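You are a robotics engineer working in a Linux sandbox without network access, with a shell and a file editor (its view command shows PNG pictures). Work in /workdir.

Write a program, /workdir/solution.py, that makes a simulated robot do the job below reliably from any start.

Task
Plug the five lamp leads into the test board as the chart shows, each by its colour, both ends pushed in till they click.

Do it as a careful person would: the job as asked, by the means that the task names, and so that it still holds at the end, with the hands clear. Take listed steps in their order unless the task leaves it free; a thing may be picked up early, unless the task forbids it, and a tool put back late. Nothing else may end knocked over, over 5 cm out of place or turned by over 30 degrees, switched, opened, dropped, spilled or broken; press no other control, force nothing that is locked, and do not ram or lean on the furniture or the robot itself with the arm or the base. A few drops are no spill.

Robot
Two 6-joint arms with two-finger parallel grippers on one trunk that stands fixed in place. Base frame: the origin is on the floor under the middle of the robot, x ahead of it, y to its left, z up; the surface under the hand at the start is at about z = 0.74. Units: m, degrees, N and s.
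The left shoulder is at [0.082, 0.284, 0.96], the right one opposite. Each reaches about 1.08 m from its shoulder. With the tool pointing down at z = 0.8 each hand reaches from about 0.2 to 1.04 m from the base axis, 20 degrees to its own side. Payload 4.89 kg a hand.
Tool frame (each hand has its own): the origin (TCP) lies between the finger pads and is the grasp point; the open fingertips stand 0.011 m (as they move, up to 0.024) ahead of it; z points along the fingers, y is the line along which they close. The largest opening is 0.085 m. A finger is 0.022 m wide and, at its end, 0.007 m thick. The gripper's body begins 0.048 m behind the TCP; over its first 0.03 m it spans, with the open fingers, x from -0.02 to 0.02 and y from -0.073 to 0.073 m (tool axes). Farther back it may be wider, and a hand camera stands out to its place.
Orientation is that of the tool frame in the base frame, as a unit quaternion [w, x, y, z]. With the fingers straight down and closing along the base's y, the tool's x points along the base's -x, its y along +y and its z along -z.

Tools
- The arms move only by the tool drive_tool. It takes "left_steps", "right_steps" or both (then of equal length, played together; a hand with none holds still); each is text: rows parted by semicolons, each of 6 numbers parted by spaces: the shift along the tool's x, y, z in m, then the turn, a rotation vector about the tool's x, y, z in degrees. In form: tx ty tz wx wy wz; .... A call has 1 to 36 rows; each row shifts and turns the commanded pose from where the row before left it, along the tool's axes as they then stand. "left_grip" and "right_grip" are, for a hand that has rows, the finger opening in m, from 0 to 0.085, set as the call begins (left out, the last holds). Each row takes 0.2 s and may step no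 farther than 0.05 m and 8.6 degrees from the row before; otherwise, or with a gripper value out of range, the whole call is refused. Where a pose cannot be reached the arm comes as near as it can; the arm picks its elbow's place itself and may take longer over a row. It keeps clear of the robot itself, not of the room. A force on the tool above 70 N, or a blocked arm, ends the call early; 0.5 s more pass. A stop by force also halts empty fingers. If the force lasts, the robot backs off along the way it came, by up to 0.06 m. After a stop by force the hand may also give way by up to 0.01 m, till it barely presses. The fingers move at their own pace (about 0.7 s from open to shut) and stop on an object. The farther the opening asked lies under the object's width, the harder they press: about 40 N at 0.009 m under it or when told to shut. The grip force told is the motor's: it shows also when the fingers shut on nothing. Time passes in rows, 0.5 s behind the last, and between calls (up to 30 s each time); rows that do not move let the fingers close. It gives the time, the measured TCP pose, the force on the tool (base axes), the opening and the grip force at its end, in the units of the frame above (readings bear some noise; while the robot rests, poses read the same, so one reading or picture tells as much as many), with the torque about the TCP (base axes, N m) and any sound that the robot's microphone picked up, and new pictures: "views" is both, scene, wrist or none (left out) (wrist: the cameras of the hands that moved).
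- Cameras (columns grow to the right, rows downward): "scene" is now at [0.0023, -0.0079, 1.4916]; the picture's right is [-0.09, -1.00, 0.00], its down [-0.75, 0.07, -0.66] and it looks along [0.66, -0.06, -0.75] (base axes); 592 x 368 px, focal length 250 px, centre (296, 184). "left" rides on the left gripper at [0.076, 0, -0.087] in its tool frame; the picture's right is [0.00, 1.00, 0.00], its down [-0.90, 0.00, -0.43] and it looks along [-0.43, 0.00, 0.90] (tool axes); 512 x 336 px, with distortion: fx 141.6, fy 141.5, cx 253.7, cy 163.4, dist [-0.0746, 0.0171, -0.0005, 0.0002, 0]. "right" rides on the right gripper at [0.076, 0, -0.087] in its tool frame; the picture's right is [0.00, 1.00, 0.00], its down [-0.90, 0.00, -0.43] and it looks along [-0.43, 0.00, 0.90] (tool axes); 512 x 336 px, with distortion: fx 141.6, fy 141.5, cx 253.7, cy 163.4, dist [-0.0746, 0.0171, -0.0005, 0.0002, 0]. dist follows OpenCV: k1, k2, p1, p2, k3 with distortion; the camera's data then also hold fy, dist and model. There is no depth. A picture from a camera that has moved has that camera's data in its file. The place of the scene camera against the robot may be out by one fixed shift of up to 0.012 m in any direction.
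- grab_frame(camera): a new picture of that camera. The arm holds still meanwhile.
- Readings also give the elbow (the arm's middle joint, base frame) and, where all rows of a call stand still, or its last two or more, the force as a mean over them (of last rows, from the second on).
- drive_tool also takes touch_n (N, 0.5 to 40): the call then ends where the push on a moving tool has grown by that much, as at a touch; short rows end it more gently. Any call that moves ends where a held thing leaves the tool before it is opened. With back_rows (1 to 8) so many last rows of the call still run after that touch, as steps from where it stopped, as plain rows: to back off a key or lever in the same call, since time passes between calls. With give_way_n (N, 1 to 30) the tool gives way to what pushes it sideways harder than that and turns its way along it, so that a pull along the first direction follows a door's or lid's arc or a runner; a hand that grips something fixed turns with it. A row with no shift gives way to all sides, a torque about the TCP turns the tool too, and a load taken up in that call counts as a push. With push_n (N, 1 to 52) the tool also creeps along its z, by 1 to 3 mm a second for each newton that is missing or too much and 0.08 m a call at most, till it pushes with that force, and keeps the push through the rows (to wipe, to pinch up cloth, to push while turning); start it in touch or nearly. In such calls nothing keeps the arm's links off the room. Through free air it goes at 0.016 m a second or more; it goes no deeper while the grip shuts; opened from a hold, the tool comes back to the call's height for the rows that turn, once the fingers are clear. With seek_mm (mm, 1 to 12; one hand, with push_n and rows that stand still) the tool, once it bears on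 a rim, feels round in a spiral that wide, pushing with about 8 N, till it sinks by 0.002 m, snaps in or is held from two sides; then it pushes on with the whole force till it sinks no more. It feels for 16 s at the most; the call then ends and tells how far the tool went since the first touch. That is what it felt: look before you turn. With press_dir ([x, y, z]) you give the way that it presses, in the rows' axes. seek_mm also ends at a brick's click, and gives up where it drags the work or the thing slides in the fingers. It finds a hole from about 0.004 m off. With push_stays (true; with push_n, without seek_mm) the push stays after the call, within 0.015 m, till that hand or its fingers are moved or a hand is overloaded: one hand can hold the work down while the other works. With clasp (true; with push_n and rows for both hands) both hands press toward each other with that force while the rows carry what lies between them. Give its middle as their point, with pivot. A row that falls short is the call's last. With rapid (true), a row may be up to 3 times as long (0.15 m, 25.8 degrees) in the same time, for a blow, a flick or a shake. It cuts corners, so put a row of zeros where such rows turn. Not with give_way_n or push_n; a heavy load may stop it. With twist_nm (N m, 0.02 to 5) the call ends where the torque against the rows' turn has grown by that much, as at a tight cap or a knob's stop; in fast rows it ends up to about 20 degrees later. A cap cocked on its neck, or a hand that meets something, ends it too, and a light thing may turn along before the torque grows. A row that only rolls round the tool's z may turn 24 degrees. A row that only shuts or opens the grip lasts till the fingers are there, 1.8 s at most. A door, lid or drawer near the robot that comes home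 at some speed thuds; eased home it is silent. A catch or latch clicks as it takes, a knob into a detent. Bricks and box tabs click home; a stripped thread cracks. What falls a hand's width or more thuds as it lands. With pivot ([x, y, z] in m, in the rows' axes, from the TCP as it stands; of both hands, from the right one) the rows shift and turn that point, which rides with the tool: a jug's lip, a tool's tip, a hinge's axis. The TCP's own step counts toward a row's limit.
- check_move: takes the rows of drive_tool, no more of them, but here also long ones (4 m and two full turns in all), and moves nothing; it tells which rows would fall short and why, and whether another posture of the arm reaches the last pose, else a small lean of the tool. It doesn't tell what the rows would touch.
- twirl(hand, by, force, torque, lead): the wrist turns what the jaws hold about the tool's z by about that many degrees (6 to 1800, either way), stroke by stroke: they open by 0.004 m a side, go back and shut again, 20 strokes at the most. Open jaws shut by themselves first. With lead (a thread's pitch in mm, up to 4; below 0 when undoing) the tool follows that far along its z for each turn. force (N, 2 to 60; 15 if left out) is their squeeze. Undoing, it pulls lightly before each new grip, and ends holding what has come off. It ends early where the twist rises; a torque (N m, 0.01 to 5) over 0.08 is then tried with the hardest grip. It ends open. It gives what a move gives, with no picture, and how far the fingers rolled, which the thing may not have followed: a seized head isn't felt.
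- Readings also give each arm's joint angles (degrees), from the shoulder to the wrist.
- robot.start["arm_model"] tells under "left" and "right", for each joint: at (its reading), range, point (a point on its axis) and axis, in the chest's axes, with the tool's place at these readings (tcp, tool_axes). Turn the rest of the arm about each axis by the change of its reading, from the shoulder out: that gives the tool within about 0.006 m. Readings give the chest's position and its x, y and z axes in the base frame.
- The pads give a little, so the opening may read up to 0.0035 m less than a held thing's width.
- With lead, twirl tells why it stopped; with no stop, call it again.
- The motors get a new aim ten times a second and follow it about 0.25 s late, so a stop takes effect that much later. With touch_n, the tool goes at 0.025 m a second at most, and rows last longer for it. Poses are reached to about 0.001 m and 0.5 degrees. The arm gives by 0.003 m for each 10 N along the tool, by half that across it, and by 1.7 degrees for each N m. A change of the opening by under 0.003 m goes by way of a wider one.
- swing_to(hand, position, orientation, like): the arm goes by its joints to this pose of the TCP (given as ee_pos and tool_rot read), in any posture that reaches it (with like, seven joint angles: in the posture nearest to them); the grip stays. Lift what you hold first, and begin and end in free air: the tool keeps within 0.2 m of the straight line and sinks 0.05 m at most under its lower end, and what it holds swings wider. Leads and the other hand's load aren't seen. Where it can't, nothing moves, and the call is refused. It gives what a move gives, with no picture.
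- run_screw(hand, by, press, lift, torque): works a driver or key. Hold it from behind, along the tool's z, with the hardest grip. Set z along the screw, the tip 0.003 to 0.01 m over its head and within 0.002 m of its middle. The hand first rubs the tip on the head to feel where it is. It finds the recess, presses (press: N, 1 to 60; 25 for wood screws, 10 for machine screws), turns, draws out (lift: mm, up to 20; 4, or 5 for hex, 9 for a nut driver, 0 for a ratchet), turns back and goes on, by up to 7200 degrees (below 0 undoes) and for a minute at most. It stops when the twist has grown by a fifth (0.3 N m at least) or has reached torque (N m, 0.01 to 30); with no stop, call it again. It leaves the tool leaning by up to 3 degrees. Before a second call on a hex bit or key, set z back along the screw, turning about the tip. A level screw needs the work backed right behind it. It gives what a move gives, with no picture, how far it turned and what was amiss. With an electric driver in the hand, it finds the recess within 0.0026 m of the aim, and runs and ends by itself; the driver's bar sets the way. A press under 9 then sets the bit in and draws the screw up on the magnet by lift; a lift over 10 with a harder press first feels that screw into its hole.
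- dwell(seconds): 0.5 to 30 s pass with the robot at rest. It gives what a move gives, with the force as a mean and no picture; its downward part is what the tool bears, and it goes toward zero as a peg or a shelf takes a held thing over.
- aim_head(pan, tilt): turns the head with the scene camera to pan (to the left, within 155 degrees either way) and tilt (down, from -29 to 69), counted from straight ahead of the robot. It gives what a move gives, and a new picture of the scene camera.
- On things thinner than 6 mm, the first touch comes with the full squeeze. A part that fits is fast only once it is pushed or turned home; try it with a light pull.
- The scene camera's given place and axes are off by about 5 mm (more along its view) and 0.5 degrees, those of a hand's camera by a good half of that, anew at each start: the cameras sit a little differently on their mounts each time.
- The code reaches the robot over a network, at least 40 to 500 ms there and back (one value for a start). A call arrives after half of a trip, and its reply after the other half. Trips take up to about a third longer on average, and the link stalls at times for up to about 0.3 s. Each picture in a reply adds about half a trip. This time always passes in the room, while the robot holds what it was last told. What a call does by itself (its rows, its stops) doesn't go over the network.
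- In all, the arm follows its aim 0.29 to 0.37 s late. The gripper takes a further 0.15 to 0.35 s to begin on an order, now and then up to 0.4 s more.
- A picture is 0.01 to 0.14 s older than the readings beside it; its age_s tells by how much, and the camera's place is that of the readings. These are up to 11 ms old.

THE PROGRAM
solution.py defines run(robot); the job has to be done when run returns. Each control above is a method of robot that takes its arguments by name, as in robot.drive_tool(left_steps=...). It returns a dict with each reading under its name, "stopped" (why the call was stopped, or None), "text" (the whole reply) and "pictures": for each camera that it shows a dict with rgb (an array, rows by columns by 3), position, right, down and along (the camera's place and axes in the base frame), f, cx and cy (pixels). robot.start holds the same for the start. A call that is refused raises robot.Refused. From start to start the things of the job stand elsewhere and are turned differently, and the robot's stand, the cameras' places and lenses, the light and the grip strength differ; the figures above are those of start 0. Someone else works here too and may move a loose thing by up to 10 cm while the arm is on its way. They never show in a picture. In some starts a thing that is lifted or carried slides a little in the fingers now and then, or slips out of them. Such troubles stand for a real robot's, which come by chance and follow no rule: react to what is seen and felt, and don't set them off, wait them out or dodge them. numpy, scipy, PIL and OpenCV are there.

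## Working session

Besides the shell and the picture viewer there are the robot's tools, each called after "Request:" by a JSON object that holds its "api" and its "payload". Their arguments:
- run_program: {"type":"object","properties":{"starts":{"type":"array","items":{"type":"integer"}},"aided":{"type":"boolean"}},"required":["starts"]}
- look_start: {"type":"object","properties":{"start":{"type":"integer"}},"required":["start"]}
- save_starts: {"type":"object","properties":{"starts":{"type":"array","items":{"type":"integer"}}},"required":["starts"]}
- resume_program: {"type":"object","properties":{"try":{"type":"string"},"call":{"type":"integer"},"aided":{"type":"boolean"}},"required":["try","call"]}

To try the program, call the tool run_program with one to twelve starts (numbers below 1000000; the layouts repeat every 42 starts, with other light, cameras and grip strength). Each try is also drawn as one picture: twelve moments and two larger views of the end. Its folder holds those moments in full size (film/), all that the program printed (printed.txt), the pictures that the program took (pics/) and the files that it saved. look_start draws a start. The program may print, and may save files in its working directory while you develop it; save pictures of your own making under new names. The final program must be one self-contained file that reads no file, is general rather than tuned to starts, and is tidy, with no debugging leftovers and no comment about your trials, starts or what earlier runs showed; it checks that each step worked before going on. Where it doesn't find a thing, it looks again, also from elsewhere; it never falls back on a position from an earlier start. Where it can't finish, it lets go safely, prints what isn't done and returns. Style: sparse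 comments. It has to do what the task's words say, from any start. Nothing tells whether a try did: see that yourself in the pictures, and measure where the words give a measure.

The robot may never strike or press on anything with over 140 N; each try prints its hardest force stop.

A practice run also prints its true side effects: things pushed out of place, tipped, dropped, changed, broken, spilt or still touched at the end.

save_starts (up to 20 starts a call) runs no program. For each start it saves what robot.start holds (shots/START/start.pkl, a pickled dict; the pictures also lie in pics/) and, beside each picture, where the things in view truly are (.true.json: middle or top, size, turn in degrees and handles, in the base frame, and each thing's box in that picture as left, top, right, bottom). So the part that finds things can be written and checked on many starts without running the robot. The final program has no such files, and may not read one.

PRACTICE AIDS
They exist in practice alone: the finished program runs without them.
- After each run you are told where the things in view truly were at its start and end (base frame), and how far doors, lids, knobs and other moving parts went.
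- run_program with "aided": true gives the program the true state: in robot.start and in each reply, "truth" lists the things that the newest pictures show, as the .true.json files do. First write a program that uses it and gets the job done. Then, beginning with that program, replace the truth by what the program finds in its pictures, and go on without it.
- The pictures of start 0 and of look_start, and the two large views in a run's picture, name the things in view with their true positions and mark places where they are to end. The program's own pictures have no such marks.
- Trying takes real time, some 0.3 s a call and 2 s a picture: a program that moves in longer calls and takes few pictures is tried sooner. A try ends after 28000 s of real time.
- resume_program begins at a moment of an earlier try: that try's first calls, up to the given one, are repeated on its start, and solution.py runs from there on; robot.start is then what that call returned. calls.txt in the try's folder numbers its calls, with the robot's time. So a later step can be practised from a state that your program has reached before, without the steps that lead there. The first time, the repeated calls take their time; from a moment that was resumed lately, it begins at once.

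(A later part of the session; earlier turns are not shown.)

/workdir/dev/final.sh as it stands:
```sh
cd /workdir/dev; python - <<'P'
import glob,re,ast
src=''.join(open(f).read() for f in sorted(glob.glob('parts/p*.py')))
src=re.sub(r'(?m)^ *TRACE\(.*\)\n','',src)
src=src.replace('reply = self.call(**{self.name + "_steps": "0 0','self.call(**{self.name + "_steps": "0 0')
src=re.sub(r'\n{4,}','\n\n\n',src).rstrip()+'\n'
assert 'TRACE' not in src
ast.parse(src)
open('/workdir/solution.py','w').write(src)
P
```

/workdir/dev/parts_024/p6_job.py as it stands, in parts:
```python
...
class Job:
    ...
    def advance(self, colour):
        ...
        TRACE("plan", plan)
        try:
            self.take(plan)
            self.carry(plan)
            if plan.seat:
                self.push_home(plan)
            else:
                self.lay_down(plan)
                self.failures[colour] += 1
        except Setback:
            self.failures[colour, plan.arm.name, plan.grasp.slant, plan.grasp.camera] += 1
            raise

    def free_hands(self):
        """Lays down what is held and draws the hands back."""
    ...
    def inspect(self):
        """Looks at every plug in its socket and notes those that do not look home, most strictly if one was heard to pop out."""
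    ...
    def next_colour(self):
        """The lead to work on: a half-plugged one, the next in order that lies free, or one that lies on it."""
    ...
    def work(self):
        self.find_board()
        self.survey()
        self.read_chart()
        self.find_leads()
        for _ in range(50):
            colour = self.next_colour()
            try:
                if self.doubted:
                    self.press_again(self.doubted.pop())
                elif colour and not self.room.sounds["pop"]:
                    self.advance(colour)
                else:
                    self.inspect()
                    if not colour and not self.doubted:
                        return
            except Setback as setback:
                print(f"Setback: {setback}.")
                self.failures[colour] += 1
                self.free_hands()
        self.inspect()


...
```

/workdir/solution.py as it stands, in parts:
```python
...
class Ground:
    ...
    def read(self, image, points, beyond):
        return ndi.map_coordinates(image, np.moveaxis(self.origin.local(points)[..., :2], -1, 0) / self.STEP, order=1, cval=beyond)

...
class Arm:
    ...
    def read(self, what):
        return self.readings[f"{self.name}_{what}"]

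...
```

```bash
cd /workdir/dev; printf '\n\n' >> parts/p3_plugs.py; python - <<'P'
f='/workdir/dev/parts/p6_job.py'; s=open(f).read()
a='''        for _ in range(50):
            colour = self.next_colour()
            try:
                if self.doubted:
'''
b='''        upset = False
        for _ in range(50):
            colour = self.next_colour()
            try:
                if upset:
                    self.free_hands()
                    upset = False
                if self.doubted:
'''
assert s.count(a)==1; s=s.replace(a,b)
a='''                self.failures[colour] += 1
                self.free_hands()
        self.inspect()
'''
b='''                self.failures[colour] += 1
                upset = True
        self.free_hands()
        self.inspect()
'''
assert s.count(a)==1; s=s.replace(a,b)
open(f,'w').write(s)
P
sh final.sh; cd ..; tail -52 solution.py; sed -n 738,746p solution.py; md5sum solution.py; cp solution.py dev/final_025.py
```

```text
        def rank(colour):
            seated = sum((colour, kind) in self.room.seated for kind in PLUG_HALF)
            order = list(GOES_AFTER).index(self.columns[colour, "holder"])
            return self.failures[colour] // 5, -seated, not self.ready(colour), colour in self.under, order

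        colour = min({colour for colour, _ in set(KEYS) - self.room.seated}, key=rank, default=None)
        for _ in COLOURS:
            colour = self.under.get(colour, colour)
        return colour

    def work(self):
        self.find_board()
        self.survey()
        self.read_chart()
        self.find_leads()
        upset = False
        for _ in range(50):
            colour = self.next_colour()
            try:
                if upset:
                    self.free_hands()
                    upset = False
                if self.doubted:
                    self.press_again(self.doubted.pop())
                elif colour and not self.room.sounds["pop"]:
                    self.advance(colour)
                else:
                    self.inspect()
                    if not colour and not self.doubted:
                        return
            except Setback as setback:
                print(f"Setback: {setback}.")
                self.failures[colour] += 1
                upset = True
        self.free_hands()
        self.inspect()


def run(robot):
    job = Job(robot)
    try:
        job.work()
    except Setback as setback:
        print(f"Giving up: {setback}.")
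    try:
        job.free_hands()
        for arm in job.arms:
            arm.park()
    except Setback as setback:
        print(f"The hands could not be drawn back: {setback}.")
    missing = [name(key) for key in KEYS if key not in job.room.seated - job.doubted]
    print("Not plugged in: " + ", ".join(missing) + "." if missing else "All five leads are plugged in.")
                there += ((norm(level(course - room.plugs[other, "flat"].p)) < 0.025) & (read(clues.white, course) > 0.3)).sum()
            counts[other] = there + (read(clues.paint[other] * view.free, top) > 0.5).sum() / 2
    return max((other for other in counts if counts[other] >= 2), key=counts.get, default=None)


# ---------------------------------------------------------------- the room and the arms

class Setback(Exception):
    """A step that did not work out; looking again and choosing anew may mend it."""
36c8d3b4da68c86c9fd0eb50cabdb040  solution.py
```

Request:
{"api": "run_program", "payload": {"starts": [210,212,214,216,218,220,222,224,226,228,230,232]}}

```text
start 210: the program ran to its end; ended at 964 s after 301 calls; force stops 0; side effects: none; picture: runs/025_start210/film.png
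truly, at the start (base frame, m): red lamp lead middle [0.69, -0.351, 0.744]; red holder plug middle [0.832, -0.3, 0.75], turned -70.0 degrees; red banded flat plug middle [0.549, -0.402, 0.747], turned -70.0 degrees; yellow lamp lead middle [0.638, 0.184, 0.744]; yellow holder plug middle [0.776, 0.121, 0.75], turned -114.0 degrees; yellow banded flat plug middle [0.501, 0.245, 0.747], turned -114.0 degrees; green lamp lead middle [0.69, 0.379, 0.744]; green holder plug middle [0.841, 0.381, 0.75], turned -89.0 degrees; green banded flat plug middle [0.54, 0.376, 0.747], turned -89.0 degrees; blue lamp lead middle [0.626, -0.226, 0.744]; blue holder plug middle [0.775, -0.197, 0.75], turned -79.0 degrees; blue banded flat plug middle [0.479, -0.254, 0.747], turned -79.0 degrees; black lamp lead middle [0.712, 0.309, 0.744]; black holder plug middle [0.862, 0.326, 0.75], turned -83.0 degrees; black banded flat plug middle [0.563, 0.292, 0.747], turned -83.0 degrees
truly, at the end (base frame, m): red lamp lead middle [0.647, 0.031, 0.86]; red holder plug middle [0.69, 0.09, 0.786], turned -31.0 degrees; red banded flat plug middle [0.586, -0.03, 0.787], turned -90.0 degrees; yellow lamp lead middle [0.643, 0.065, 0.863]; yellow holder plug middle [0.69, 0.03, 0.786], turned -91.0 degrees; yellow banded flat plug middle [0.586, 0.09, 0.787], turned -90.0 degrees; green lamp lead middle [0.646, -0.002, 0.864]; green holder plug middle [0.69, -0.03, 0.786], turned -87.0 degrees; green banded flat plug middle [0.586, 0.03, 0.787], turned -90.0 degrees; blue lamp lead middle [0.652, -0.118, 0.862]; blue holder plug middle [0.69, -0.09, 0.786], turned -45.0 degrees; blue banded flat plug middle [0.586, -0.15, 0.787], turned -91.0 degrees; black lamp lead middle [0.644, -0.11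, 0.863]; black holder plug middle [0.69, -0.15, 0.786], turned -132.0 degrees; black banded flat plug middle [0.586, -0.09, 0.787], turned -90.0 degrees; lamp holder middle [0.56, 0.63, 0.76], turned -90.0 degrees
All five leads are plugged in.

start 212: the program ran to its end; ended at 1120 s after 321 calls; force stops 0; side effects: none; picture: runs/025_start212/film.png
truly, at the start (base frame, m): red lamp lead middle [0.71, -0.394, 0.744]; red holder plug middle [0.861, -0.38, 0.75], turned -85.0 degrees; red banded flat plug middle [0.561, -0.408, 0.747], turned -85.0 degrees; yellow lamp lead middle [0.72, 0.188, 0.744]; yellow holder plug middle [0.87, 0.17, 0.75], turned -97.0 degrees; yellow banded flat plug middle [0.571, 0.205, 0.747], turned -97.0 degrees; green lamp lead middle [0.798, 0.325, 0.744]; green holder plug middle [0.942, 0.37, 0.75], turned -73.0 degrees; green banded flat plug middle [0.655, 0.28, 0.748], turned -73.0 degrees; blue lamp lead middle [0.712, -0.199, 0.747]; blue holder plug middle [0.863, -0.223, 0.75], turned -103.0 degrees; blue banded flat plug middle [0.57, -0.154, 0.747], turned -104.0 degrees; black lamp lead middle [0.682, 0.303, 0.744]; black holder plug middle [0.826, 0.259, 0.75], turned -107.0 degrees; black banded flat plug middle [0.539, 0.347, 0.747], turned -107.0 degrees
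truly, at the end (base frame, m): red lamp lead middle [0.723, 0.05, 0.846]; red holder plug middle [0.79, 0.09, 0.786], turned -151.0 degrees; red banded flat plug middle [0.686, -0.03, 0.787], turned -89.0 degrees; yellow lamp lead middle [0.758, 0.07, 0.827]; yellow holder plug middle [0.79, 0.029, 0.786], turned -73.0 degrees; yellow banded flat plug middle [0.686, 0.09, 0.787], turned -89.0 degrees; green lamp lead middle [0.747, -0.004, 0.864]; green holder plug middle [0.79, -0.03, 0.786], turned -60.0 degrees; green banded flat plug middle [0.686, 0.03, 0.787], turned -90.0 degrees; blue lamp lead middle [0.752, -0.139, 0.859]; blue holder plug middle [0.79, -0.09, 0.786], turned -151.0 degrees; blue banded flat plug middle [0.686, -0.15, 0.787], turned -89.0 degrees; black lamp lead middle [0.751, -0.118, 0.863]; black holder plug middle [0.79, -0.15, 0.786], turned -176.0 degrees; black banded flat plug middle [0.686, -0.09, 0.787], turned -90.0 degrees; lamp holder middle [0.66, 0.63, 0.76], turned -90.0 degrees
All five leads are plugged in.

start 214: the program ran to its end; ended at 900 s after 292 calls; force stops 0; side effects: none; picture: runs/025_start214/film.png
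truly, at the start (base frame, m): red lamp lead middle [0.686, -0.424, 0.744]; red holder plug middle [0.836, -0.41, 0.75], turned -85.0 degrees; red banded flat plug middle [0.536, -0.438, 0.747], turned -85.0 degrees; yellow lamp lead middle [0.584, 0.146, 0.744]; yellow holder plug middle [0.731, 0.178, 0.75], turned -77.0 degrees; yellow banded flat plug middle [0.437, 0.113, 0.747], turned -77.0 degrees; green lamp lead middle [0.686, 0.304, 0.744]; green holder plug middle [0.836, 0.273, 0.75], turned -97.0 degrees; green banded flat plug middle [0.537, 0.312, 0.747], turned -97.0 degrees; blue lamp lead middle [0.656, -0.315, 0.744]; blue holder plug middle [0.806, -0.334, 0.75], turned -97.0 degrees; blue banded flat plug middle [0.507, -0.297, 0.747], turned -97.0 degrees; black lamp lead middle [0.608, 0.263, 0.744]; black holder plug middle [0.759, 0.28, 0.75], turned -83.0 degrees; black banded flat plug middle [0.459, 0.246, 0.747], turned -83.0 degrees; wiring chart middle [0.932, -0.025, 0.873], turned -85.0 degrees
truly, at the end (base frame, m): red lamp lead middle [0.634, -0.011, 0.86]; red holder plug middle [0.69, 0.04, 0.786], turned -112.0 degrees; red banded flat plug middle [0.586, -0.08, 0.787], turned -90.0 degrees; yellow lamp lead middle [0.649, 0.007, 0.86]; yellow holder plug middle [0.69, -0.02, 0.786], turned -90.0 degrees; yellow banded flat plug middle [0.585, 0.04, 0.787], turned -90.0 degrees; green lamp lead middle [0.648, -0.045, 0.864]; green holder plug middle [0.691, -0.08, 0.787], turned -44.0 degrees; green banded flat plug middle [0.586, -0.02, 0.787], turned -90.0 degrees; blue lamp lead middle [0.652, -0.165, 0.86]; blue holder plug middle [0.69, -0.14, 0.786], turned -45.0 degrees; blue banded flat plug middle [0.586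, -0.2, 0.787], turned -90.0 degrees; black lamp lead middle [0.646, -0.159, 0.861]; black holder plug middle [0.69, -0.201, 0.786], turned -114.0 degrees; black banded flat plug middle [0.586, -0.14, 0.787], turned -90.0 degrees; lamp holder middle [0.56, 0.58, 0.76], turned -90.0 degrees
All five leads are plugged in.

start 216: the program ran to its end; ended at 955 s after 290 calls; force stops 0; side effects: none; picture: runs/025_start216/film.png
truly, at the start (base frame, m): red lamp lead middle [0.654, -0.271, 0.744]; red holder plug middle [0.79, -0.333, 0.75], turned -110.0 degrees; red banded flat plug middle [0.52, -0.205, 0.747], turned -115.0 degrees; yellow lamp lead middle [0.681, 0.133, 0.746]; yellow holder plug middle [0.829, 0.111, 0.75], turned -94.0 degrees; yellow banded flat plug middle [0.529, 0.129, 0.747], turned -93.0 degrees; green lamp lead middle [0.694, 0.288, 0.744]; green holder plug middle [0.836, 0.238, 0.75], turned -110.0 degrees; green banded flat plug middle [0.552, 0.338, 0.747], turned -110.0 degrees; blue lamp lead middle [0.723, -0.282, 0.745]; blue holder plug middle [0.874, -0.295, 0.75], turned -98.0 degrees; blue banded flat plug middle [0.574, -0.281, 0.748], turned -88.0 degrees; black lamp lead middle [0.766, 0.284, 0.745]; black holder plug middle [0.916, 0.274, 0.75], turned -94.0 degrees; black banded flat plug middle [0.616, 0.295, 0.748], turned -94.0 degrees; dust boot middle [0.72, 0.62, 0.755], turned -90.0 degrees
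truly, at the end (base frame, m): red lamp lead middle [0.696, 0.032, 0.859]; red holder plug middle [0.74, 0.09, 0.786], turned -9.0 degrees; red banded flat plug middle [0.636, -0.03, 0.787], turned -91.0 degrees; yellow lamp lead middle [0.702, 0.062, 0.859]; yellow holder plug middle [0.741, 0.03, 0.787], turned -30.0 degrees; yellow banded flat plug middle [0.636, 0.09, 0.787], turned -90.0 degrees; green lamp lead middle [0.696, -0.003, 0.864]; green holder plug middle [0.74, -0.03, 0.786], turned -73.0 degrees; green banded flat plug middle [0.636, 0.03, 0.787], turned -89.0 degrees; blue lamp lead middle [0.703, -0.116, 0.862]; blue holder plug middle [0.74, -0.091, 0.787], turned -45.0 degrees; blue banded flat plug middle [0.636, -0.15, 0.788], turned -90.0 degrees; black lamp lead middle [0.694, -0.113, 0.862]; black holder plug middle [0.74, -0.151, 0.786], turned -92.0 degrees; black banded flat plug middle [0.636, -0.09, 0.787], turned -90.0 degrees; lamp holder middle [0.61, 0.63, 0.76], turned -90.0 degrees
All five leads are plugged in.

start 218: the program ran to its end; ended at 933 s after 291 calls; force stops 0; side effects: none; picture: runs/025_start218/film.png
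truly, at the start (base frame, m): red lamp lead middle [0.698, -0.27, 0.744]; red holder plug middle [0.849, -0.269, 0.75], turned -90.0 degrees; red banded flat plug middle [0.548, -0.271, 0.747], turned -90.0 degrees; yellow lamp lead middle [0.692, 0.259, 0.744]; yellow holder plug middle [0.842, 0.28, 0.75], turned -82.0 degrees; yellow banded flat plug middle [0.544, 0.237, 0.747], turned -82.0 degrees; green lamp lead middle [0.799, 0.429, 0.744]; green holder plug middle [0.943, 0.386, 0.75], turned -107.0 degrees; green banded flat plug middle [0.655, 0.472, 0.747], turned -107.0 degrees; blue lamp lead middle [0.715, -0.189, 0.744]; blue holder plug middle [0.865, -0.18, 0.75], turned -86.0 degrees; blue banded flat plug middle [0.565, -0.198, 0.747], turned -86.0 degrees; black lamp lead middle [0.697, 0.435, 0.744]; black holder plug middle [0.847, 0.421, 0.75], turned -95.0 degrees; black banded flat plug middle [0.548, 0.449, 0.747], turned -95.0 degrees; wiring chart middle [1.012, -0.015, 0.873], turned -87.0 degrees
truly, at the end (base frame, m): red lamp lead middle [0.75, 0.129, 0.86]; red holder plug middle [0.79, 0.191, 0.787], turned 53.0 degrees; red banded flat plug middle [0.686, 0.07, 0.787], turned -90.0 degrees; yellow lamp lead middle [0.748, 0.162, 0.852]; yellow holder plug middle [0.79, 0.13, 0.786], turned -75.0 degrees; yellow banded flat plug middle [0.685, 0.19, 0.787], turned -90.0 degrees; green lamp lead middle [0.753, 0.107, 0.86]; green holder plug middle [0.79, 0.07, 0.786], turned -62.0 degrees; green banded flat plug middle [0.686, 0.13, 0.787], turned -90.0 degrees; blue lamp lead middle [0.743, -0.007, 0.86]; blue holder plug middle [0.79, 0.01, 0.786], turned -107.0 degrees; blue banded flat plug middle [0.686, -0.05,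 0.787], turned -90.0 degrees; black lamp lead middle [0.744, -0.011, 0.863]; black holder plug middle [0.79, -0.051, 0.787], turned -104.0 degrees; black banded flat plug middle [0.686, 0.01, 0.787], turned -90.0 degrees; brown mailer left front ear middle [0.582, -0.748, 0.741], turned to -0.0 degrees (shut 90.0, open 0.0)
truly, parts that move: brown mailer left front ear turns from 90 (shut) to 0 (open) degrees: -0 at the start, -0 to -0 on the way, -0 at the end
All five leads are plugged in.

start 220: the program ran to its end; ended at 998 s after 307 calls; force stops 0; side effects: none; picture: runs/025_start220/film.png
truly, at the start (base frame, m): red lamp lead middle [0.583, -0.452, 0.744]; red holder plug middle [0.733, -0.435, 0.75], turned -83.0 degrees; red banded flat plug middle [0.434, -0.471, 0.747], turned -83.0 degrees; yellow lamp lead middle [0.614, 0.172, 0.744]; yellow holder plug middle [0.765, 0.178, 0.75], turned -88.0 degrees; yellow banded flat plug middle [0.464, 0.165, 0.747], turned -88.0 degrees; green lamp lead middle [0.655, 0.354, 0.744]; green holder plug middle [0.806, 0.359, 0.75], turned -88.0 degrees; green banded flat plug middle [0.506, 0.349, 0.747], turned -88.0 degrees; blue lamp lead middle [0.652, -0.363, 0.744]; blue holder plug middle [0.803, -0.365, 0.75], turned -91.0 degrees; blue banded flat plug middle [0.502, -0.362, 0.747], turned -91.0 degrees; black lamp lead middle [0.562, 0.169, 0.745]; black holder plug middle [0.704, 0.217, 0.75], turned -76.0 degrees; black banded flat plug middle [0.412, 0.144, 0.747], turned -76.0 degrees; wiring chart middle [0.821, -0.067, 0.873], turned -91.0 degrees
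truly, at the end (base frame, m): red lamp lead middle [0.595, -0.019, 0.86]; red holder plug middle [0.64, 0.04, 0.786], turned -24.0 degrees; red banded flat plug middle [0.535, -0.08, 0.787], turned -90.0 degrees; yellow lamp lead middle [0.597, 0.015, 0.859]; yellow holder plug middle [0.64, -0.02, 0.786], turned -90.0 degrees; yellow banded flat plug middle [0.536, 0.04, 0.787], turned -90.0 degrees; green lamp lead middle [0.597, -0.056, 0.863]; green holder plug middle [0.64, -0.08, 0.786], turned -51.0 degrees; green banded flat plug middle [0.536, -0.02, 0.787], turned -90.0 degrees; blue lamp lead middle [0.597, -0.165, 0.863]; blue holder plug middle [0.64, -0.141, 0.787], turned -91.0 degrees; blue banded flat plug middle [0.536, -0.2, 0.787], turned -90.0 degrees; black lamp lead middle [0.592, -0.18, 0.865]; black holder plug middle [0.64, -0.201, 0.786], turned -117.0 degrees; black banded flat plug middle [0.535, -0.14, 0.787], turned -90.0 degrees; lamp holder middle [0.51, 0.58, 0.76], turned -90.0 degrees
All five leads are plugged in.

start 222: the program ran to its end; ended at 1155 s after 336 calls; force stops 0; side effects: none; picture: runs/025_start222/film.png
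truly, at the start (base frame, m): red lamp lead middle [0.733, -0.336, 0.744]; red holder plug middle [0.881, -0.37, 0.75], turned -103.0 degrees; red banded flat plug middle [0.587, -0.302, 0.747], turned -103.0 degrees; yellow lamp lead middle [0.834, 0.21, 0.744]; yellow holder plug middle [0.985, 0.211, 0.75], turned -89.0 degrees; yellow banded flat plug middle [0.684, 0.208, 0.747], turned -89.0 degrees; green lamp lead middle [0.799, 0.292, 0.744]; green holder plug middle [0.951, 0.293, 0.75], turned -90.0 degrees; green banded flat plug middle [0.649, 0.291, 0.747], turned -90.0 degrees; blue lamp lead middle [0.778, -0.17, 0.744]; blue holder plug middle [0.925, -0.201, 0.75], turned -104.0 degrees; blue banded flat plug middle [0.633, -0.128, 0.747], turned -104.0 degrees; black lamp lead middle [0.876, 0.301, 0.744]; black holder plug middle [1.024, 0.273, 0.75], turned -101.0 degrees; black banded flat plug middle [0.728, 0.329, 0.747], turned -101.0 degrees; lamp holder middle [0.71, 0.68, 0.76], turned -90.0 degrees
truly, at the end (base frame, m): red lamp lead middle [0.797, 0.079, 0.861]; red holder plug middle [0.84, 0.14, 0.786], turned -11.0 degrees; red banded flat plug middle [0.736, 0.02, 0.787], turned -90.0 degrees; yellow lamp lead middle [0.796, 0.109, 0.861]; yellow holder plug middle [0.84, 0.08, 0.786], turned -60.0 degrees; yellow banded flat plug middle [0.736, 0.14, 0.787], turned -90.0 degrees; green lamp lead middle [0.798, 0.047, 0.864]; green holder plug middle [0.84, 0.02, 0.786], turned -60.0 degrees; green banded flat plug middle [0.736, 0.08, 0.787], turned -90.0 degrees; blue lamp lead middle [0.793, -0.067, 0.862]; blue holder plug middle [0.84, -0.04, 0.786], turned -144.0 degrees; blue banded flat plug middle [0.736, -0.1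, 0.787], turned -91.0 degrees; black lamp lead middle [0.795, -0.061, 0.864]; black holder plug middle [0.84, -0.1, 0.786], turned -120.0 degrees; black banded flat plug middle [0.736, -0.04, 0.787], turned -90.0 degrees; brown mailer left front ear middle [0.632, -0.798, 0.741], turned to -0.0 degrees (shut 90.0, open 0.0)
truly, parts that move: brown mailer left front ear turns from 90 (shut) to 0 (open) degrees: -0 at the start, -0 to -0 on the way, -0 at the end; brown mailer left inner wall turns from 90 (shut) to 0 (open) degrees: -0 at the start, -0 to -0 on the way, -0 at the end; brown mailer left outer wall turns from 90 (shut) to 0 (open) degrees: -0 at the start, -0 to -0 on the way, -0 at the end
Setback: the left arm was stopped: stopped in row 4 (left hand): the force on the tool changed by as much as was asked; the commanded pose now lies on the row's line, as far along as the tool got.
All five leads are plugged in.

start 224: the program ran to its end; ended at 1036 s after 306 calls; force stops 0; side effects: none; picture: runs/025_start224/film.png
truly, at the start (base frame, m): red lamp lead middle [0.638, -0.207, 0.744]; red holder plug middle [0.784, -0.244, 0.75], turned -104.0 degrees; red banded flat plug middle [0.492, -0.171, 0.747], turned -104.0 degrees; yellow lamp lead middle [0.55, 0.215, 0.744]; yellow holder plug middle [0.699, 0.242, 0.75], turned -80.0 degrees; yellow banded flat plug middle [0.403, 0.189, 0.747], turned -80.0 degrees; green lamp lead middle [0.579, 0.424, 0.744]; green holder plug middle [0.728, 0.405, 0.75], turned -97.0 degrees; green banded flat plug middle [0.43, 0.443, 0.747], turned -97.0 degrees; blue lamp lead middle [0.576, -0.148, 0.747]; blue holder plug middle [0.725, -0.136, 0.75], turned -89.0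 degrees; blue banded flat plug middle [0.424, -0.139, 0.747], turned -89.0 degrees; black lamp lead middle [0.583, 0.346, 0.744]; black holder plug middle [0.732, 0.323, 0.75], turned -99.0 degrees; black banded flat plug middle [0.435, 0.37, 0.747], turned -99.0 degrees; wiring chart middle [0.876, 0.078, 0.873], turned -88.0 degrees
truly, at the end (base frame, m): red lamp lead middle [0.581, 0.092, 0.859]; red holder plug middle [0.64, 0.14, 0.786], turned -120.0 degrees; red banded flat plug middle [0.536, 0.02, 0.787], turned -91.0 degrees; yellow lamp lead middle [0.598, 0.106, 0.862]; yellow holder plug middle [0.641, 0.08, 0.786], turned -88.0 degrees; yellow banded flat plug middle [0.536, 0.14, 0.787], turned -90.0 degrees; green lamp lead middle [0.595, 0.049, 0.864]; green holder plug middle [0.64, 0.02, 0.786], turned -103.0 degrees; green banded flat plug middle [0.536, 0.08, 0.787], turned -90.0 degrees; blue lamp lead middle [0.605, -0.078, 0.863]; blue holder plug middle [0.64, -0.04, 0.786], turned -89.0 degrees; blue banded flat plug middle [0.536, -0.1, 0.787], turned -90.0 degrees; black lamp lead middle [0.593, -0.065, 0.865]; black holder plug middle [0.64, -0.1, 0.786], turned -156.0 degrees; black banded flat plug middle [0.536, -0.04, 0.787], turned -90.0 degrees; lamp holder middle [0.51, 0.68, 0.76], turned -90.0 degrees
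All five leads are plugged in.

start 226: the program ran to its end; ended at 971 s after 292 calls; force stops 0; side effects: none; picture: runs/025_start226/film.png
truly, at the start (base frame, m): red lamp lead middle [0.775, -0.366, 0.744]; red holder plug middle [0.925, -0.384, 0.75], turned -97.0 degrees; red banded flat plug middle [0.627, -0.349, 0.747], turned -97.0 degrees; yellow lamp lead middle [0.653, 0.137, 0.744]; yellow holder plug middle [0.804, 0.134, 0.75], turned -91.0 degrees; yellow banded flat plug middle [0.503, 0.14, 0.747], turned -91.0 degrees; green lamp lead middle [0.68, 0.305, 0.744]; green holder plug middle [0.83, 0.286, 0.75], turned -97.0 degrees; green banded flat plug middle [0.531, 0.325, 0.747], turned -97.0 degrees; blue lamp lead middle [0.666, -0.293, 0.744]; blue holder plug middle [0.817, -0.284, 0.75], turned -86.0 degrees; blue banded flat plug middle [0.516, -0.303, 0.747], turned -86.0 degrees; black lamp lead middle [0.757, 0.276, 0.752]; black holder plug middle [0.906, 0.297, 0.75], turned -82.0 degrees; black banded flat plug middle [0.608, 0.254, 0.747], turned -82.0 degrees; coiled holder lead middle [0.62, -0.7, 0.749], turned -60.0 degrees
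truly, at the end (base frame, m): red lamp lead middle [0.696, -0.018, 0.86]; red holder plug middle [0.741, 0.04, 0.787], turned -8.0 degrees; red banded flat plug middle [0.636, -0.08, 0.787], turned -90.0 degrees; yellow lamp lead middle [0.699, 0.014, 0.858]; yellow holder plug middle [0.74, -0.02, 0.786], turned -74.0 degrees; yellow banded flat plug middle [0.636, 0.04, 0.787], turned -90.0 degrees; green lamp lead middle [0.697, -0.051, 0.864]; green holder plug middle [0.74, -0.079, 0.787], turned -75.0 degrees; green banded flat plug middle [0.635, -0.02, 0.787], turned -90.0 degrees; blue lamp lead middle [0.702, -0.168, 0.861]; blue holder plug middle [0.74, -0.14, 0.786], turned -47.0 degrees; blue banded flat plug middle [0.636, -0.2, 0.787], turned -89.0 degrees; black lamp lead middle [0.703, -0.165, 0.862]; black holder plug middle [0.74, -0.2, 0.786], turned -105.0 degrees; black banded flat plug middle [0.636, -0.14, 0.787], turned -89.0 degrees; lamp holder middle [0.61, 0.58, 0.76], turned -90.0 degrees
All five leads are plugged in.

start 228: the program ran to its end; ended at 1071 s after 306 calls; force stops 0; side effects: none; picture: runs/025_start228/film.png
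truly, at the start (base frame, m): red lamp lead middle [0.777, -0.258, 0.745]; red holder plug middle [0.925, -0.227, 0.75], turned -78.0 degrees; red banded flat plug middle [0.631, -0.29, 0.748], turned -77.0 degrees; yellow lamp lead middle [0.641, 0.251, 0.744]; yellow holder plug middle [0.79, 0.276, 0.75], turned -80.0 degrees; yellow banded flat plug middle [0.493, 0.226, 0.747], turned -80.0 degrees; green lamp lead middle [0.752, 0.356, 0.747]; green holder plug middle [0.897, 0.318, 0.75], turned -106.0 degrees; green banded flat plug middle [0.608, 0.404, 0.747], turned -107.0 degrees; blue lamp lead middle [0.693, -0.262, 0.744]; blue holder plug middle [0.844, -0.269, 0.75], turned -92.0 degrees; blue banded flat plug middle [0.543, -0.255, 0.747], turned -93.0 degrees; black lamp lead middle [0.692, 0.328, 0.744]; black holder plug middle [0.842, 0.341, 0.75], turned -85.0 degrees; black banded flat plug middle [0.542, 0.315, 0.747], turned -85.0 degrees; wiring chart middle [0.945, 0.025, 0.873], turned -84.0 degrees
truly, at the end (base frame, m): red lamp lead middle [0.677, 0.096, 0.854]; red holder plug middle [0.74, 0.14, 0.786], turned -117.0 degrees; red banded flat plug middle [0.636, 0.02, 0.787], turned -89.0 degrees; yellow lamp lead middle [0.693, 0.101, 0.863]; yellow holder plug middle [0.74, 0.08, 0.786], turned -91.0 degrees; yellow banded flat plug middle [0.636, 0.14, 0.787], turned -90.0 degrees; green lamp lead middle [0.702, 0.043, 0.86]; green holder plug middle [0.74, 0.02, 0.786], turned -43.0 degrees; green banded flat plug middle [0.636, 0.08, 0.787], turned -89.0 degrees; blue lamp lead middle [0.695, -0.061, 0.861]; blue holder plug middle [0.74, -0.04, 0.786], turned -105.0 degrees; blue banded flat plug middle [0.636, -0.1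, 0.787], turned -89.0 degrees; black lamp lead middle [0.693, -0.063, 0.864]; black holder plug middle [0.74, -0.1, 0.786], turned -89.0 degrees; black banded flat plug middle [0.635, -0.04, 0.787], turned -90.0 degrees; lamp holder middle [0.61, 0.68, 0.76], turned -90.0 degrees
truly, parts that move: brown mailer left front ear turns from 90 (shut) to 0 (open) degrees: -0 at the start, -0 to -0 on the way, -0 at the end; brown mailer left inner wall turns from 90 (shut) to 0 (open) degrees: -0 at the start, -0 to -0 on the way, -0 at the end
All five leads are plugged in.

start 230: the program ran to its end; ended at 946 s after 297 calls; force stops 0; side effects: none; picture: runs/025_start230/film.png
truly, at the start (base frame, m): red lamp lead middle [0.73, -0.307, 0.744]; red holder plug middle [0.875, -0.35, 0.75], turned -107.0 degrees; red banded flat plug middle [0.587, -0.264, 0.747], turned -107.0 degrees; yellow lamp lead middle [0.668, 0.284, 0.744]; yellow holder plug middle [0.819, 0.287, 0.75], turned -89.0 degrees; yellow banded flat plug middle [0.518, 0.281, 0.747], turned -89.0 degrees; green lamp lead middle [0.733, 0.42, 0.744]; green holder plug middle [0.884, 0.431, 0.75], turned -86.0 degrees; green banded flat plug middle [0.583, 0.409, 0.747], turned -86.0 degrees; blue lamp lead middle [0.671, -0.242, 0.744]; blue holder plug middle [0.821, -0.23, 0.75], turned -86.0 degrees; blue banded flat plug middle [0.521, -0.253, 0.747], turned -86.0 degrees; black lamp lead middle [0.784, 0.35, 0.744]; black holder plug middle [0.935, 0.35, 0.75], turned -90.0 degrees; black banded flat plug middle [0.634, 0.349, 0.747], turned -90.0 degrees
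truly, at the end (base frame, m): red lamp lead middle [0.701, 0.078, 0.858]; red holder plug middle [0.74, 0.14, 0.786], turned 32.0 degrees; red banded flat plug middle [0.636, 0.02, 0.787], turned -89.0 degrees; yellow lamp lead middle [0.693, 0.113, 0.864]; yellow holder plug middle [0.74, 0.08, 0.786], turned -86.0 degrees; yellow banded flat plug middle [0.635, 0.14, 0.787], turned -90.0 degrees; green lamp lead middle [0.701, 0.044, 0.861]; green holder plug middle [0.74, 0.02, 0.786], turned -32.0 degrees; green banded flat plug middle [0.636, 0.08, 0.787], turned -91.0 degrees; blue lamp lead middle [0.698, -0.064, 0.861]; blue holder plug middle [0.74, -0.04, 0.786], turned -76.0 degrees; blue banded flat plug middle [0.636, -0.1, 0.787], turned -89.0 degrees; black lamp lead middle [0.694, -0.063, 0.863]; black holder plug middle [0.74, -0.101, 0.786], turned -90.0 degrees; black banded flat plug middle [0.636, -0.04, 0.787], turned -90.0 degrees; lamp holder middle [0.61, 0.68, 0.76], turned -90.0 degrees
truly, parts that move: brown mailer left front ear turns from 90 (shut) to 0 (open) degrees: -0 at the start, -0 to -0 on the way, -0 at the end
All five leads are plugged in.

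start 232: the program ran to its end; ended at 1014 s after 295 calls; force stops 0; side effects: none; picture: runs/025_start232/film.png
truly, at the start (base frame, m): red lamp lead middle [0.659, -0.385, 0.744]; red holder plug middle [0.809, -0.369, 0.75], turned -84.0 degrees; red banded flat plug middle [0.51, -0.401, 0.747], turned -84.0 degrees; yellow lamp lead middle [0.642, 0.178, 0.744]; yellow holder plug middle [0.789, 0.213, 0.75], turned -77.0 degrees; yellow banded flat plug middle [0.496, 0.143, 0.747], turned -77.0 degrees; green lamp lead middle [0.552, 0.3, 0.744]; green holder plug middle [0.703, 0.292, 0.75], turned -93.0 degrees; green banded flat plug middle [0.402, 0.307, 0.747], turned -93.0 degrees; blue lamp lead middle [0.562, -0.316, 0.744]; blue holder plug middle [0.705, -0.366, 0.75], turned -109.0 degrees; blue banded flat plug middle [0.421, -0.266, 0.747], turned -109.0 degrees; black lamp lead middle [0.657, 0.274, 0.744]; black holder plug middle [0.806, 0.298, 0.75], turned -81.0 degrees; black banded flat plug middle [0.509, 0.25, 0.747], turned -81.0 degrees; wiring chart middle [0.882, -0.103, 0.873], turned -95.0 degrees
truly, at the end (base frame, m): red lamp lead middle [0.587, -0.011, 0.861]; red holder plug middle [0.64, 0.04, 0.786], turned -110.0 degrees; red banded flat plug middle [0.536, -0.08, 0.788], turned -90.0 degrees; yellow lamp lead middle [0.598, 0.007, 0.86]; yellow holder plug middle [0.64, -0.02, 0.786], turned -80.0 degrees; yellow banded flat plug middle [0.536, 0.04, 0.787], turned -89.0 degrees; green lamp lead middle [0.594, -0.052, 0.864]; green holder plug middle [0.64, -0.08, 0.786], turned -104.0 degrees; green banded flat plug middle [0.536, -0.02, 0.787], turned -90.0 degrees; blue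 lamp lead middle [0.601, -0.165, 0.861]; blue holder plug middle [0.64, -0.14, 0.786], turned -71.0 degrees; blue banded flat plug middle [0.536, -0.2, 0.787], turned -90.0 degrees; black lamp lead middle [0.596, -0.159, 0.862]; black holder plug middle [0.64, -0.2, 0.786], turned -105.0 degrees; black banded flat plug middle [0.536, -0.14, 0.787], turned -90.0 degrees; lamp holder middle [0.51, 0.58, 0.76], turned -90.0 degrees
All five leads are plugged in.
```

```bash
cd /workdir/runs/025_start222; ls; ls pics | wc -l; head -5 calls.txt | cut -c1-300; grep -c . calls.txt; grep -n -i "stop\|snap\|pop\|thud" calls.txt | cut -c1-260 | head -30; cat printed.txt
```

```text
calls.txt
film
film.png
pics
printed.txt
solution.py
182
1 3.1 s drive_tool
2 7.1 s drive_tool
3 7.4 s grab_frame
4 16.4 s drive_tool
5 16.7 s grab_frame
336
Setback: the left arm was stopped: stopped in row 4 (left hand): the force on the tool changed by as much as was asked; the commanded pose now lies on the row's line, as far along as the tool got.
All five leads are plugged in.
```

View /workdir/runs/025_start222/film.png

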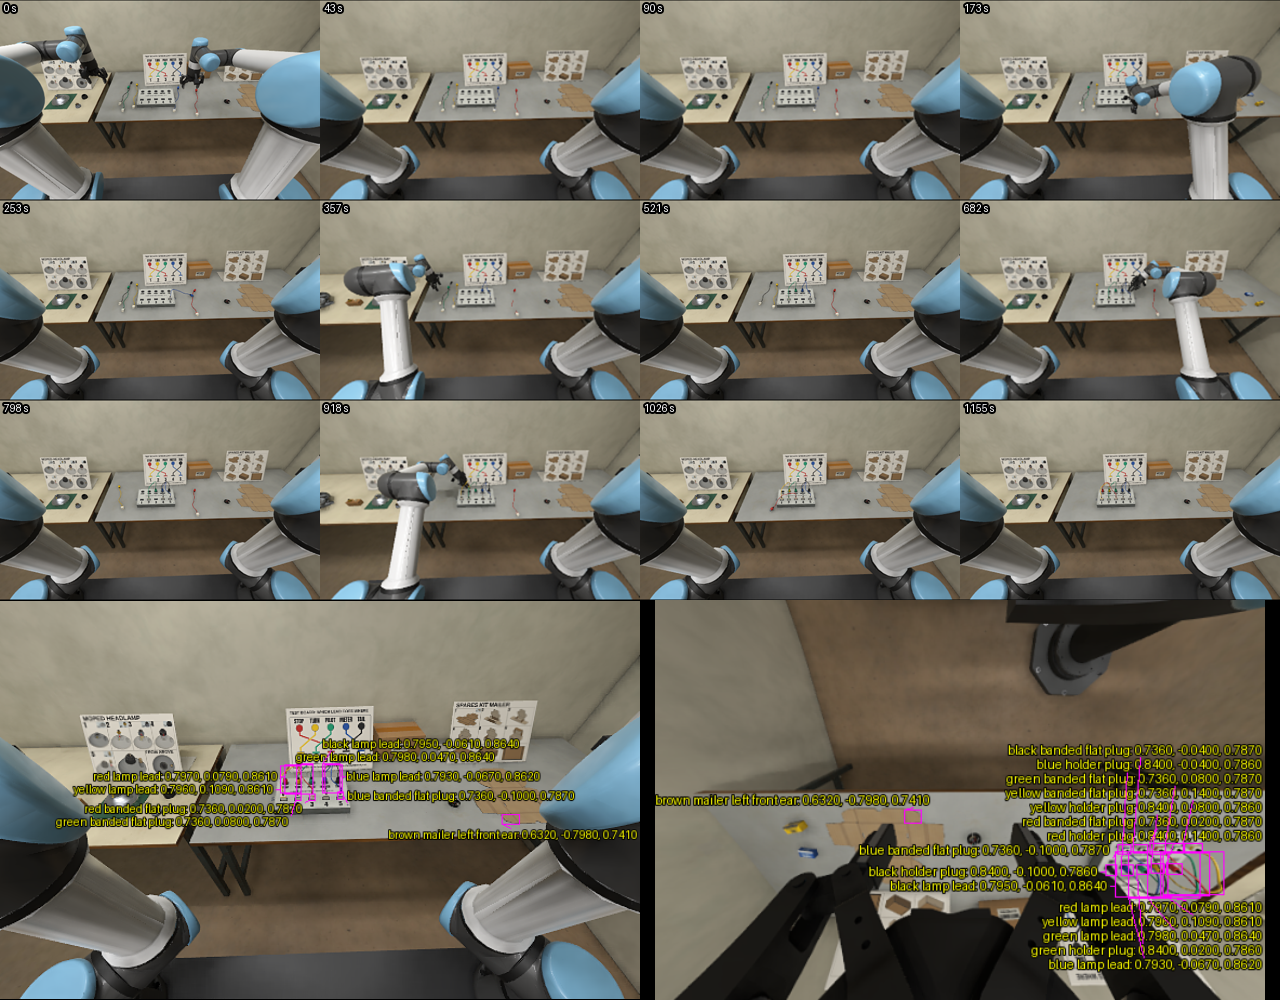

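```bash
cd /workdir/runs/025_start222; ls pics | grep png | tr '\n' ' '; echo; awk '{printf "%s:%s%s ", $1,$2,substr($4,1,1)}' calls.txt | cut -c1-4200; echo; ls ../025_start216/pics | grep png | tail -6; ls ../025_start232/pics | grep png | tail -6
```

```text
000_left.png 000_right.png 000_scene.png 004_scene.png 007_left.png 009_left.png 013_left.png 016_left.png 021_right.png 023_right.png 026_right.png 028_right.png 031_scene.png 034_right.png 038_left.png 041_left.png 045_right.png 048_right.png 051_scene.png 053_right.png 056_right.png 059_right.png 061_right.png 074_right.png 083_scene.png 085_right.png 087_right.png 090_right.png 100_right.png 109_scene.png 111_left.png 113_left.png 116_left.png 118_scene.png 120_left.png 122_left.png 125_left.png 127_left.png 139_left.png 147_scene.png 149_left.png 151_left.png 154_left.png 164_left.png 171_scene.png 173_left.png 175_left.png 177_left.png 179_left.png 194_left.png 202_scene.png 204_right.png 206_right.png 208_right.png 218_right.png 226_scene.png 228_left.png 230_left.png 232_left.png 234_left.png 240_scene.png 242_left.png 244_left.png 246_left.png 248_left.png 264_scene.png 266_left.png 268_left.png 270_left.png 272_left.png 284_left.png 291_scene.png 293_left.png 295_left.png 297_left.png 306_left.png 314_scene.png 316_right.png 318_right.png 320_right.png 322_right.png 336_right.png 343_scene.png 345_left.png 347_left.png 349_left.png 358_left.png 367_left.png 370_left.png 373_right.png 377_left.png 
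1:3.1d 2:7.1d 3:7.4g 4:16.4d 5:16.7g 6:19.5d 7:19.8g 8:28.4d 9:32.6d 10:32.9g 11:37.1d 12:37.5g 13:42.9d 14:48.5d 15:48.9g 16:52.3d 17:52.6g 18:59.4d 19:59.8g 20:63.2d 21:63.5g 22:69.3d 23:76.9g 24:83.0d 25:83.3g 26:89.7d 27:94.0d 28:94.3g 29:105.7d 30:106.0g 31:121.6d 32:126.7d 33:127.0g 34:140.7d 35:141.0g 36:156.8d 37:157.2g 38:162.8d 39:163.1g 40:172.6d 41:172.9g 42:192.6d 43:192.9g 44:197.7d 45:198.0g 46:201.1d 47:203.1d 48:205.5d 49:207.5d 50:211.5d 51:213.3d 52:216.5d 53:218.6d 54:222.2d 55:227.4d 56:227.7g 57:230.0d 58:231.8d 59:239.1d 60:241.2d 61:247.4d 62:252.3d 63:252.6g 64:257.8d 65:258.1g 66:263.7d 67:264.1g 68:282.6d 69:282.9g 70:286.0d 71:288.0d 72:290.6d 73:292.6d 74:298.6d 75:303.3d 76:307.6d 77:311.3d 78:311.6g 79:313.9d 80:315.7d 81:320.3d 82:322.7d 83:328.4d 84:333.6d 85:333.9g 86:339.0d 87:339.3g 88:345.9d 89:346.2g 90:356.6d 91:356.9g 92:362.0d 93:362.3g 94:367.2d 95:367.5g 96:373.3d 97:373.6g 98:386.1d 99:386.4g 100:391.1d 101:391.5g 102:394.6d 103:396.8d 104:399.4d 105:401.4d 106:405.8d 107:407.6d 108:411.8d 109:413.8d 110:417.0d 111:423.0d 112:423.3g 113:425.7d 114:427.7d 115:432.7d 116:435.1d 117:440.8d 118:445.6d 119:445.9g 120:451.0d 121:451.3g 122:454.6d 123:454.9g 124:469.6d 125:470.0g 126:473.1d 127:475.1d 128:477.7d 129:479.7d 130:485.3d 131:490.1d 132:494.6d 133:498.3d 134:498.6g 135:500.9d 136:502.7d 137:507.3d 138:509.5d 139:515.1d 140:520.5d 141:520.8g 142:526.0d 143:526.4g 144:533.1d 145:533.4g 146:542.7d 147:543.0g 148:548.1d 149:548.5g 150:551.8d 151:553.8d 152:556.4d 153:558.4d 154:562.4d 155:564.8d 156:569.0d 157:575.0d 158:576.4d 159:578.8d 160:582.0d 161:588.2d 162:588.6g 163:590.9d 164:592.8d 165:599.0d 166:601.3d 167:607.1d 168:612.5d 169:612.9g 170:618.1d 171:618.4g 172:622.0d 173:622.3g 174:639.5d 175:639.8g 176:643.0d 177:645.0d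 178:647.6d 179:649.6d 180:657.6d 181:661.1d 182:664.3d 183:670.9d 184:671.2g 185:673.5d 186:675.5d 187:680.1d 188:682.3d 189:688.0d 190:693.0d 191:693.4g 192:698.7d 193:699.0g 194:705.6d 195:706.0g 196:713.1d 197:713.5g 198:718.3d 199:718.6g 200:721.6d 201:723.8d 202:725.8d 203:730.3d 204:730.6g 205:736.0d 206:736.3g 207:743.4d 208:743.7g 209:751.2d 210:751.5g 211:756.1d 212:756.5g 213:759.6d 214:761.6d 215:764.0d 216:766.1d 217:771.7d 218:774.1d 219:777.3d 220:779.3d 221:784.1d 222:786.1d 223:788.9d 224:791.1d 225:793.1d 226:797.3d 227:797.6g 228:802.5d 229:802.8g 230:808.0d 231:808.3g 232:814.8d 233:815.1g 234:819.8d 235:820.1g 236:823.2d 237:825.2d 238:827.8d 239:829.9d 240:834.3d 241:836.1d 242:839.9d 243:841.9d 244:845.1d 245:849.5d 246:849.9g 247:852.1d 248:853.9d 249:858.8d 250:861.0d 251:866.6d 252:871.2d 253:871.6g 254:876.3d 255:876.6g 256:881.1d 257:881.5g 258:888.1d 259:888.5g 260:891.5d 261:893.5d 262:896.1d 263:898.1d 264:903.6d 265:908.8d 266:913.6d 267:917.3d 268:917.7g 269:920.0d 270:921.7d 271:926.9d 272:929.3d 273:934.9d 274:940.0d 275:940.3g 276:945.0d 277:945.3g 278:949.3d 279:949.7g 280:955.0d 281:955.3g 282:959.8d 283:960.1g 284:963.2d 285:965.2d 286:967.6d 287:969.6d 288:974.0d 289:976.4d 290:981.0d 291:987.0d 292:988.6d 293:991.0d 294:994.2d 295:999.0d 296:999.3g 297:1001.7d 298:1003.5d 299:1012.7d 300:1014.9d 301:1020.6d 302:1025.8d 303:1026.1g 304:1031.5d 305:1031.8g 306:1038.2d 307:1038.5g 308:1046.9d 309:1047.2g 310:1050.3d 311:1052.4d 312:1055.0d 313:1057.0d 314:1065.3d 315:1069.0d 316:1072.2d 317:1079.5d 318:1079.8g 319:1082.0d 320:1083.9d 321:1091.1d 322:1093.3d 323:1098.9d 324:1107.5d 325:1108.7d 326:1109.0g 327:1118.2d 328:1124.2d 329:1124.5g 330:1130.8d 331:1136.9d 332:1137.2g 333:1144.3d 334:1149.3d 335:1149.6g 336:1154.9d 

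302_left.png
312_left.png
320_left.png
323_left.png
327_right.png
330_left.png
306_right.png
316_right.png
324_left.png
328_left.png
331_right.png
334_left.png
```

```bash
cd /workdir/runs; python - <<'P'
import cv2,numpy as np
def im(f,sc=1.6):
    a=cv2.imread(f); a=cv2.resize(a[:290,60:452],None,fx=sc,fy=sc,interpolation=cv2.INTER_CUBIC); cv2.putText(a,f[4:],(4,16),0,0.5,(255,0,255),2); return a
L=[im('025_start222/pics/234_left.png'),im('025_start222/pics/242_left.png'),im('025_start216/pics/327_right.png'),im('025_start232/pics/324_left.png')]
cv2.imwrite('/workdir/dev/m.png',np.vstack([np.hstack(L[:2]),np.hstack(L[2:])]))
P
```

```text
(no output)
```

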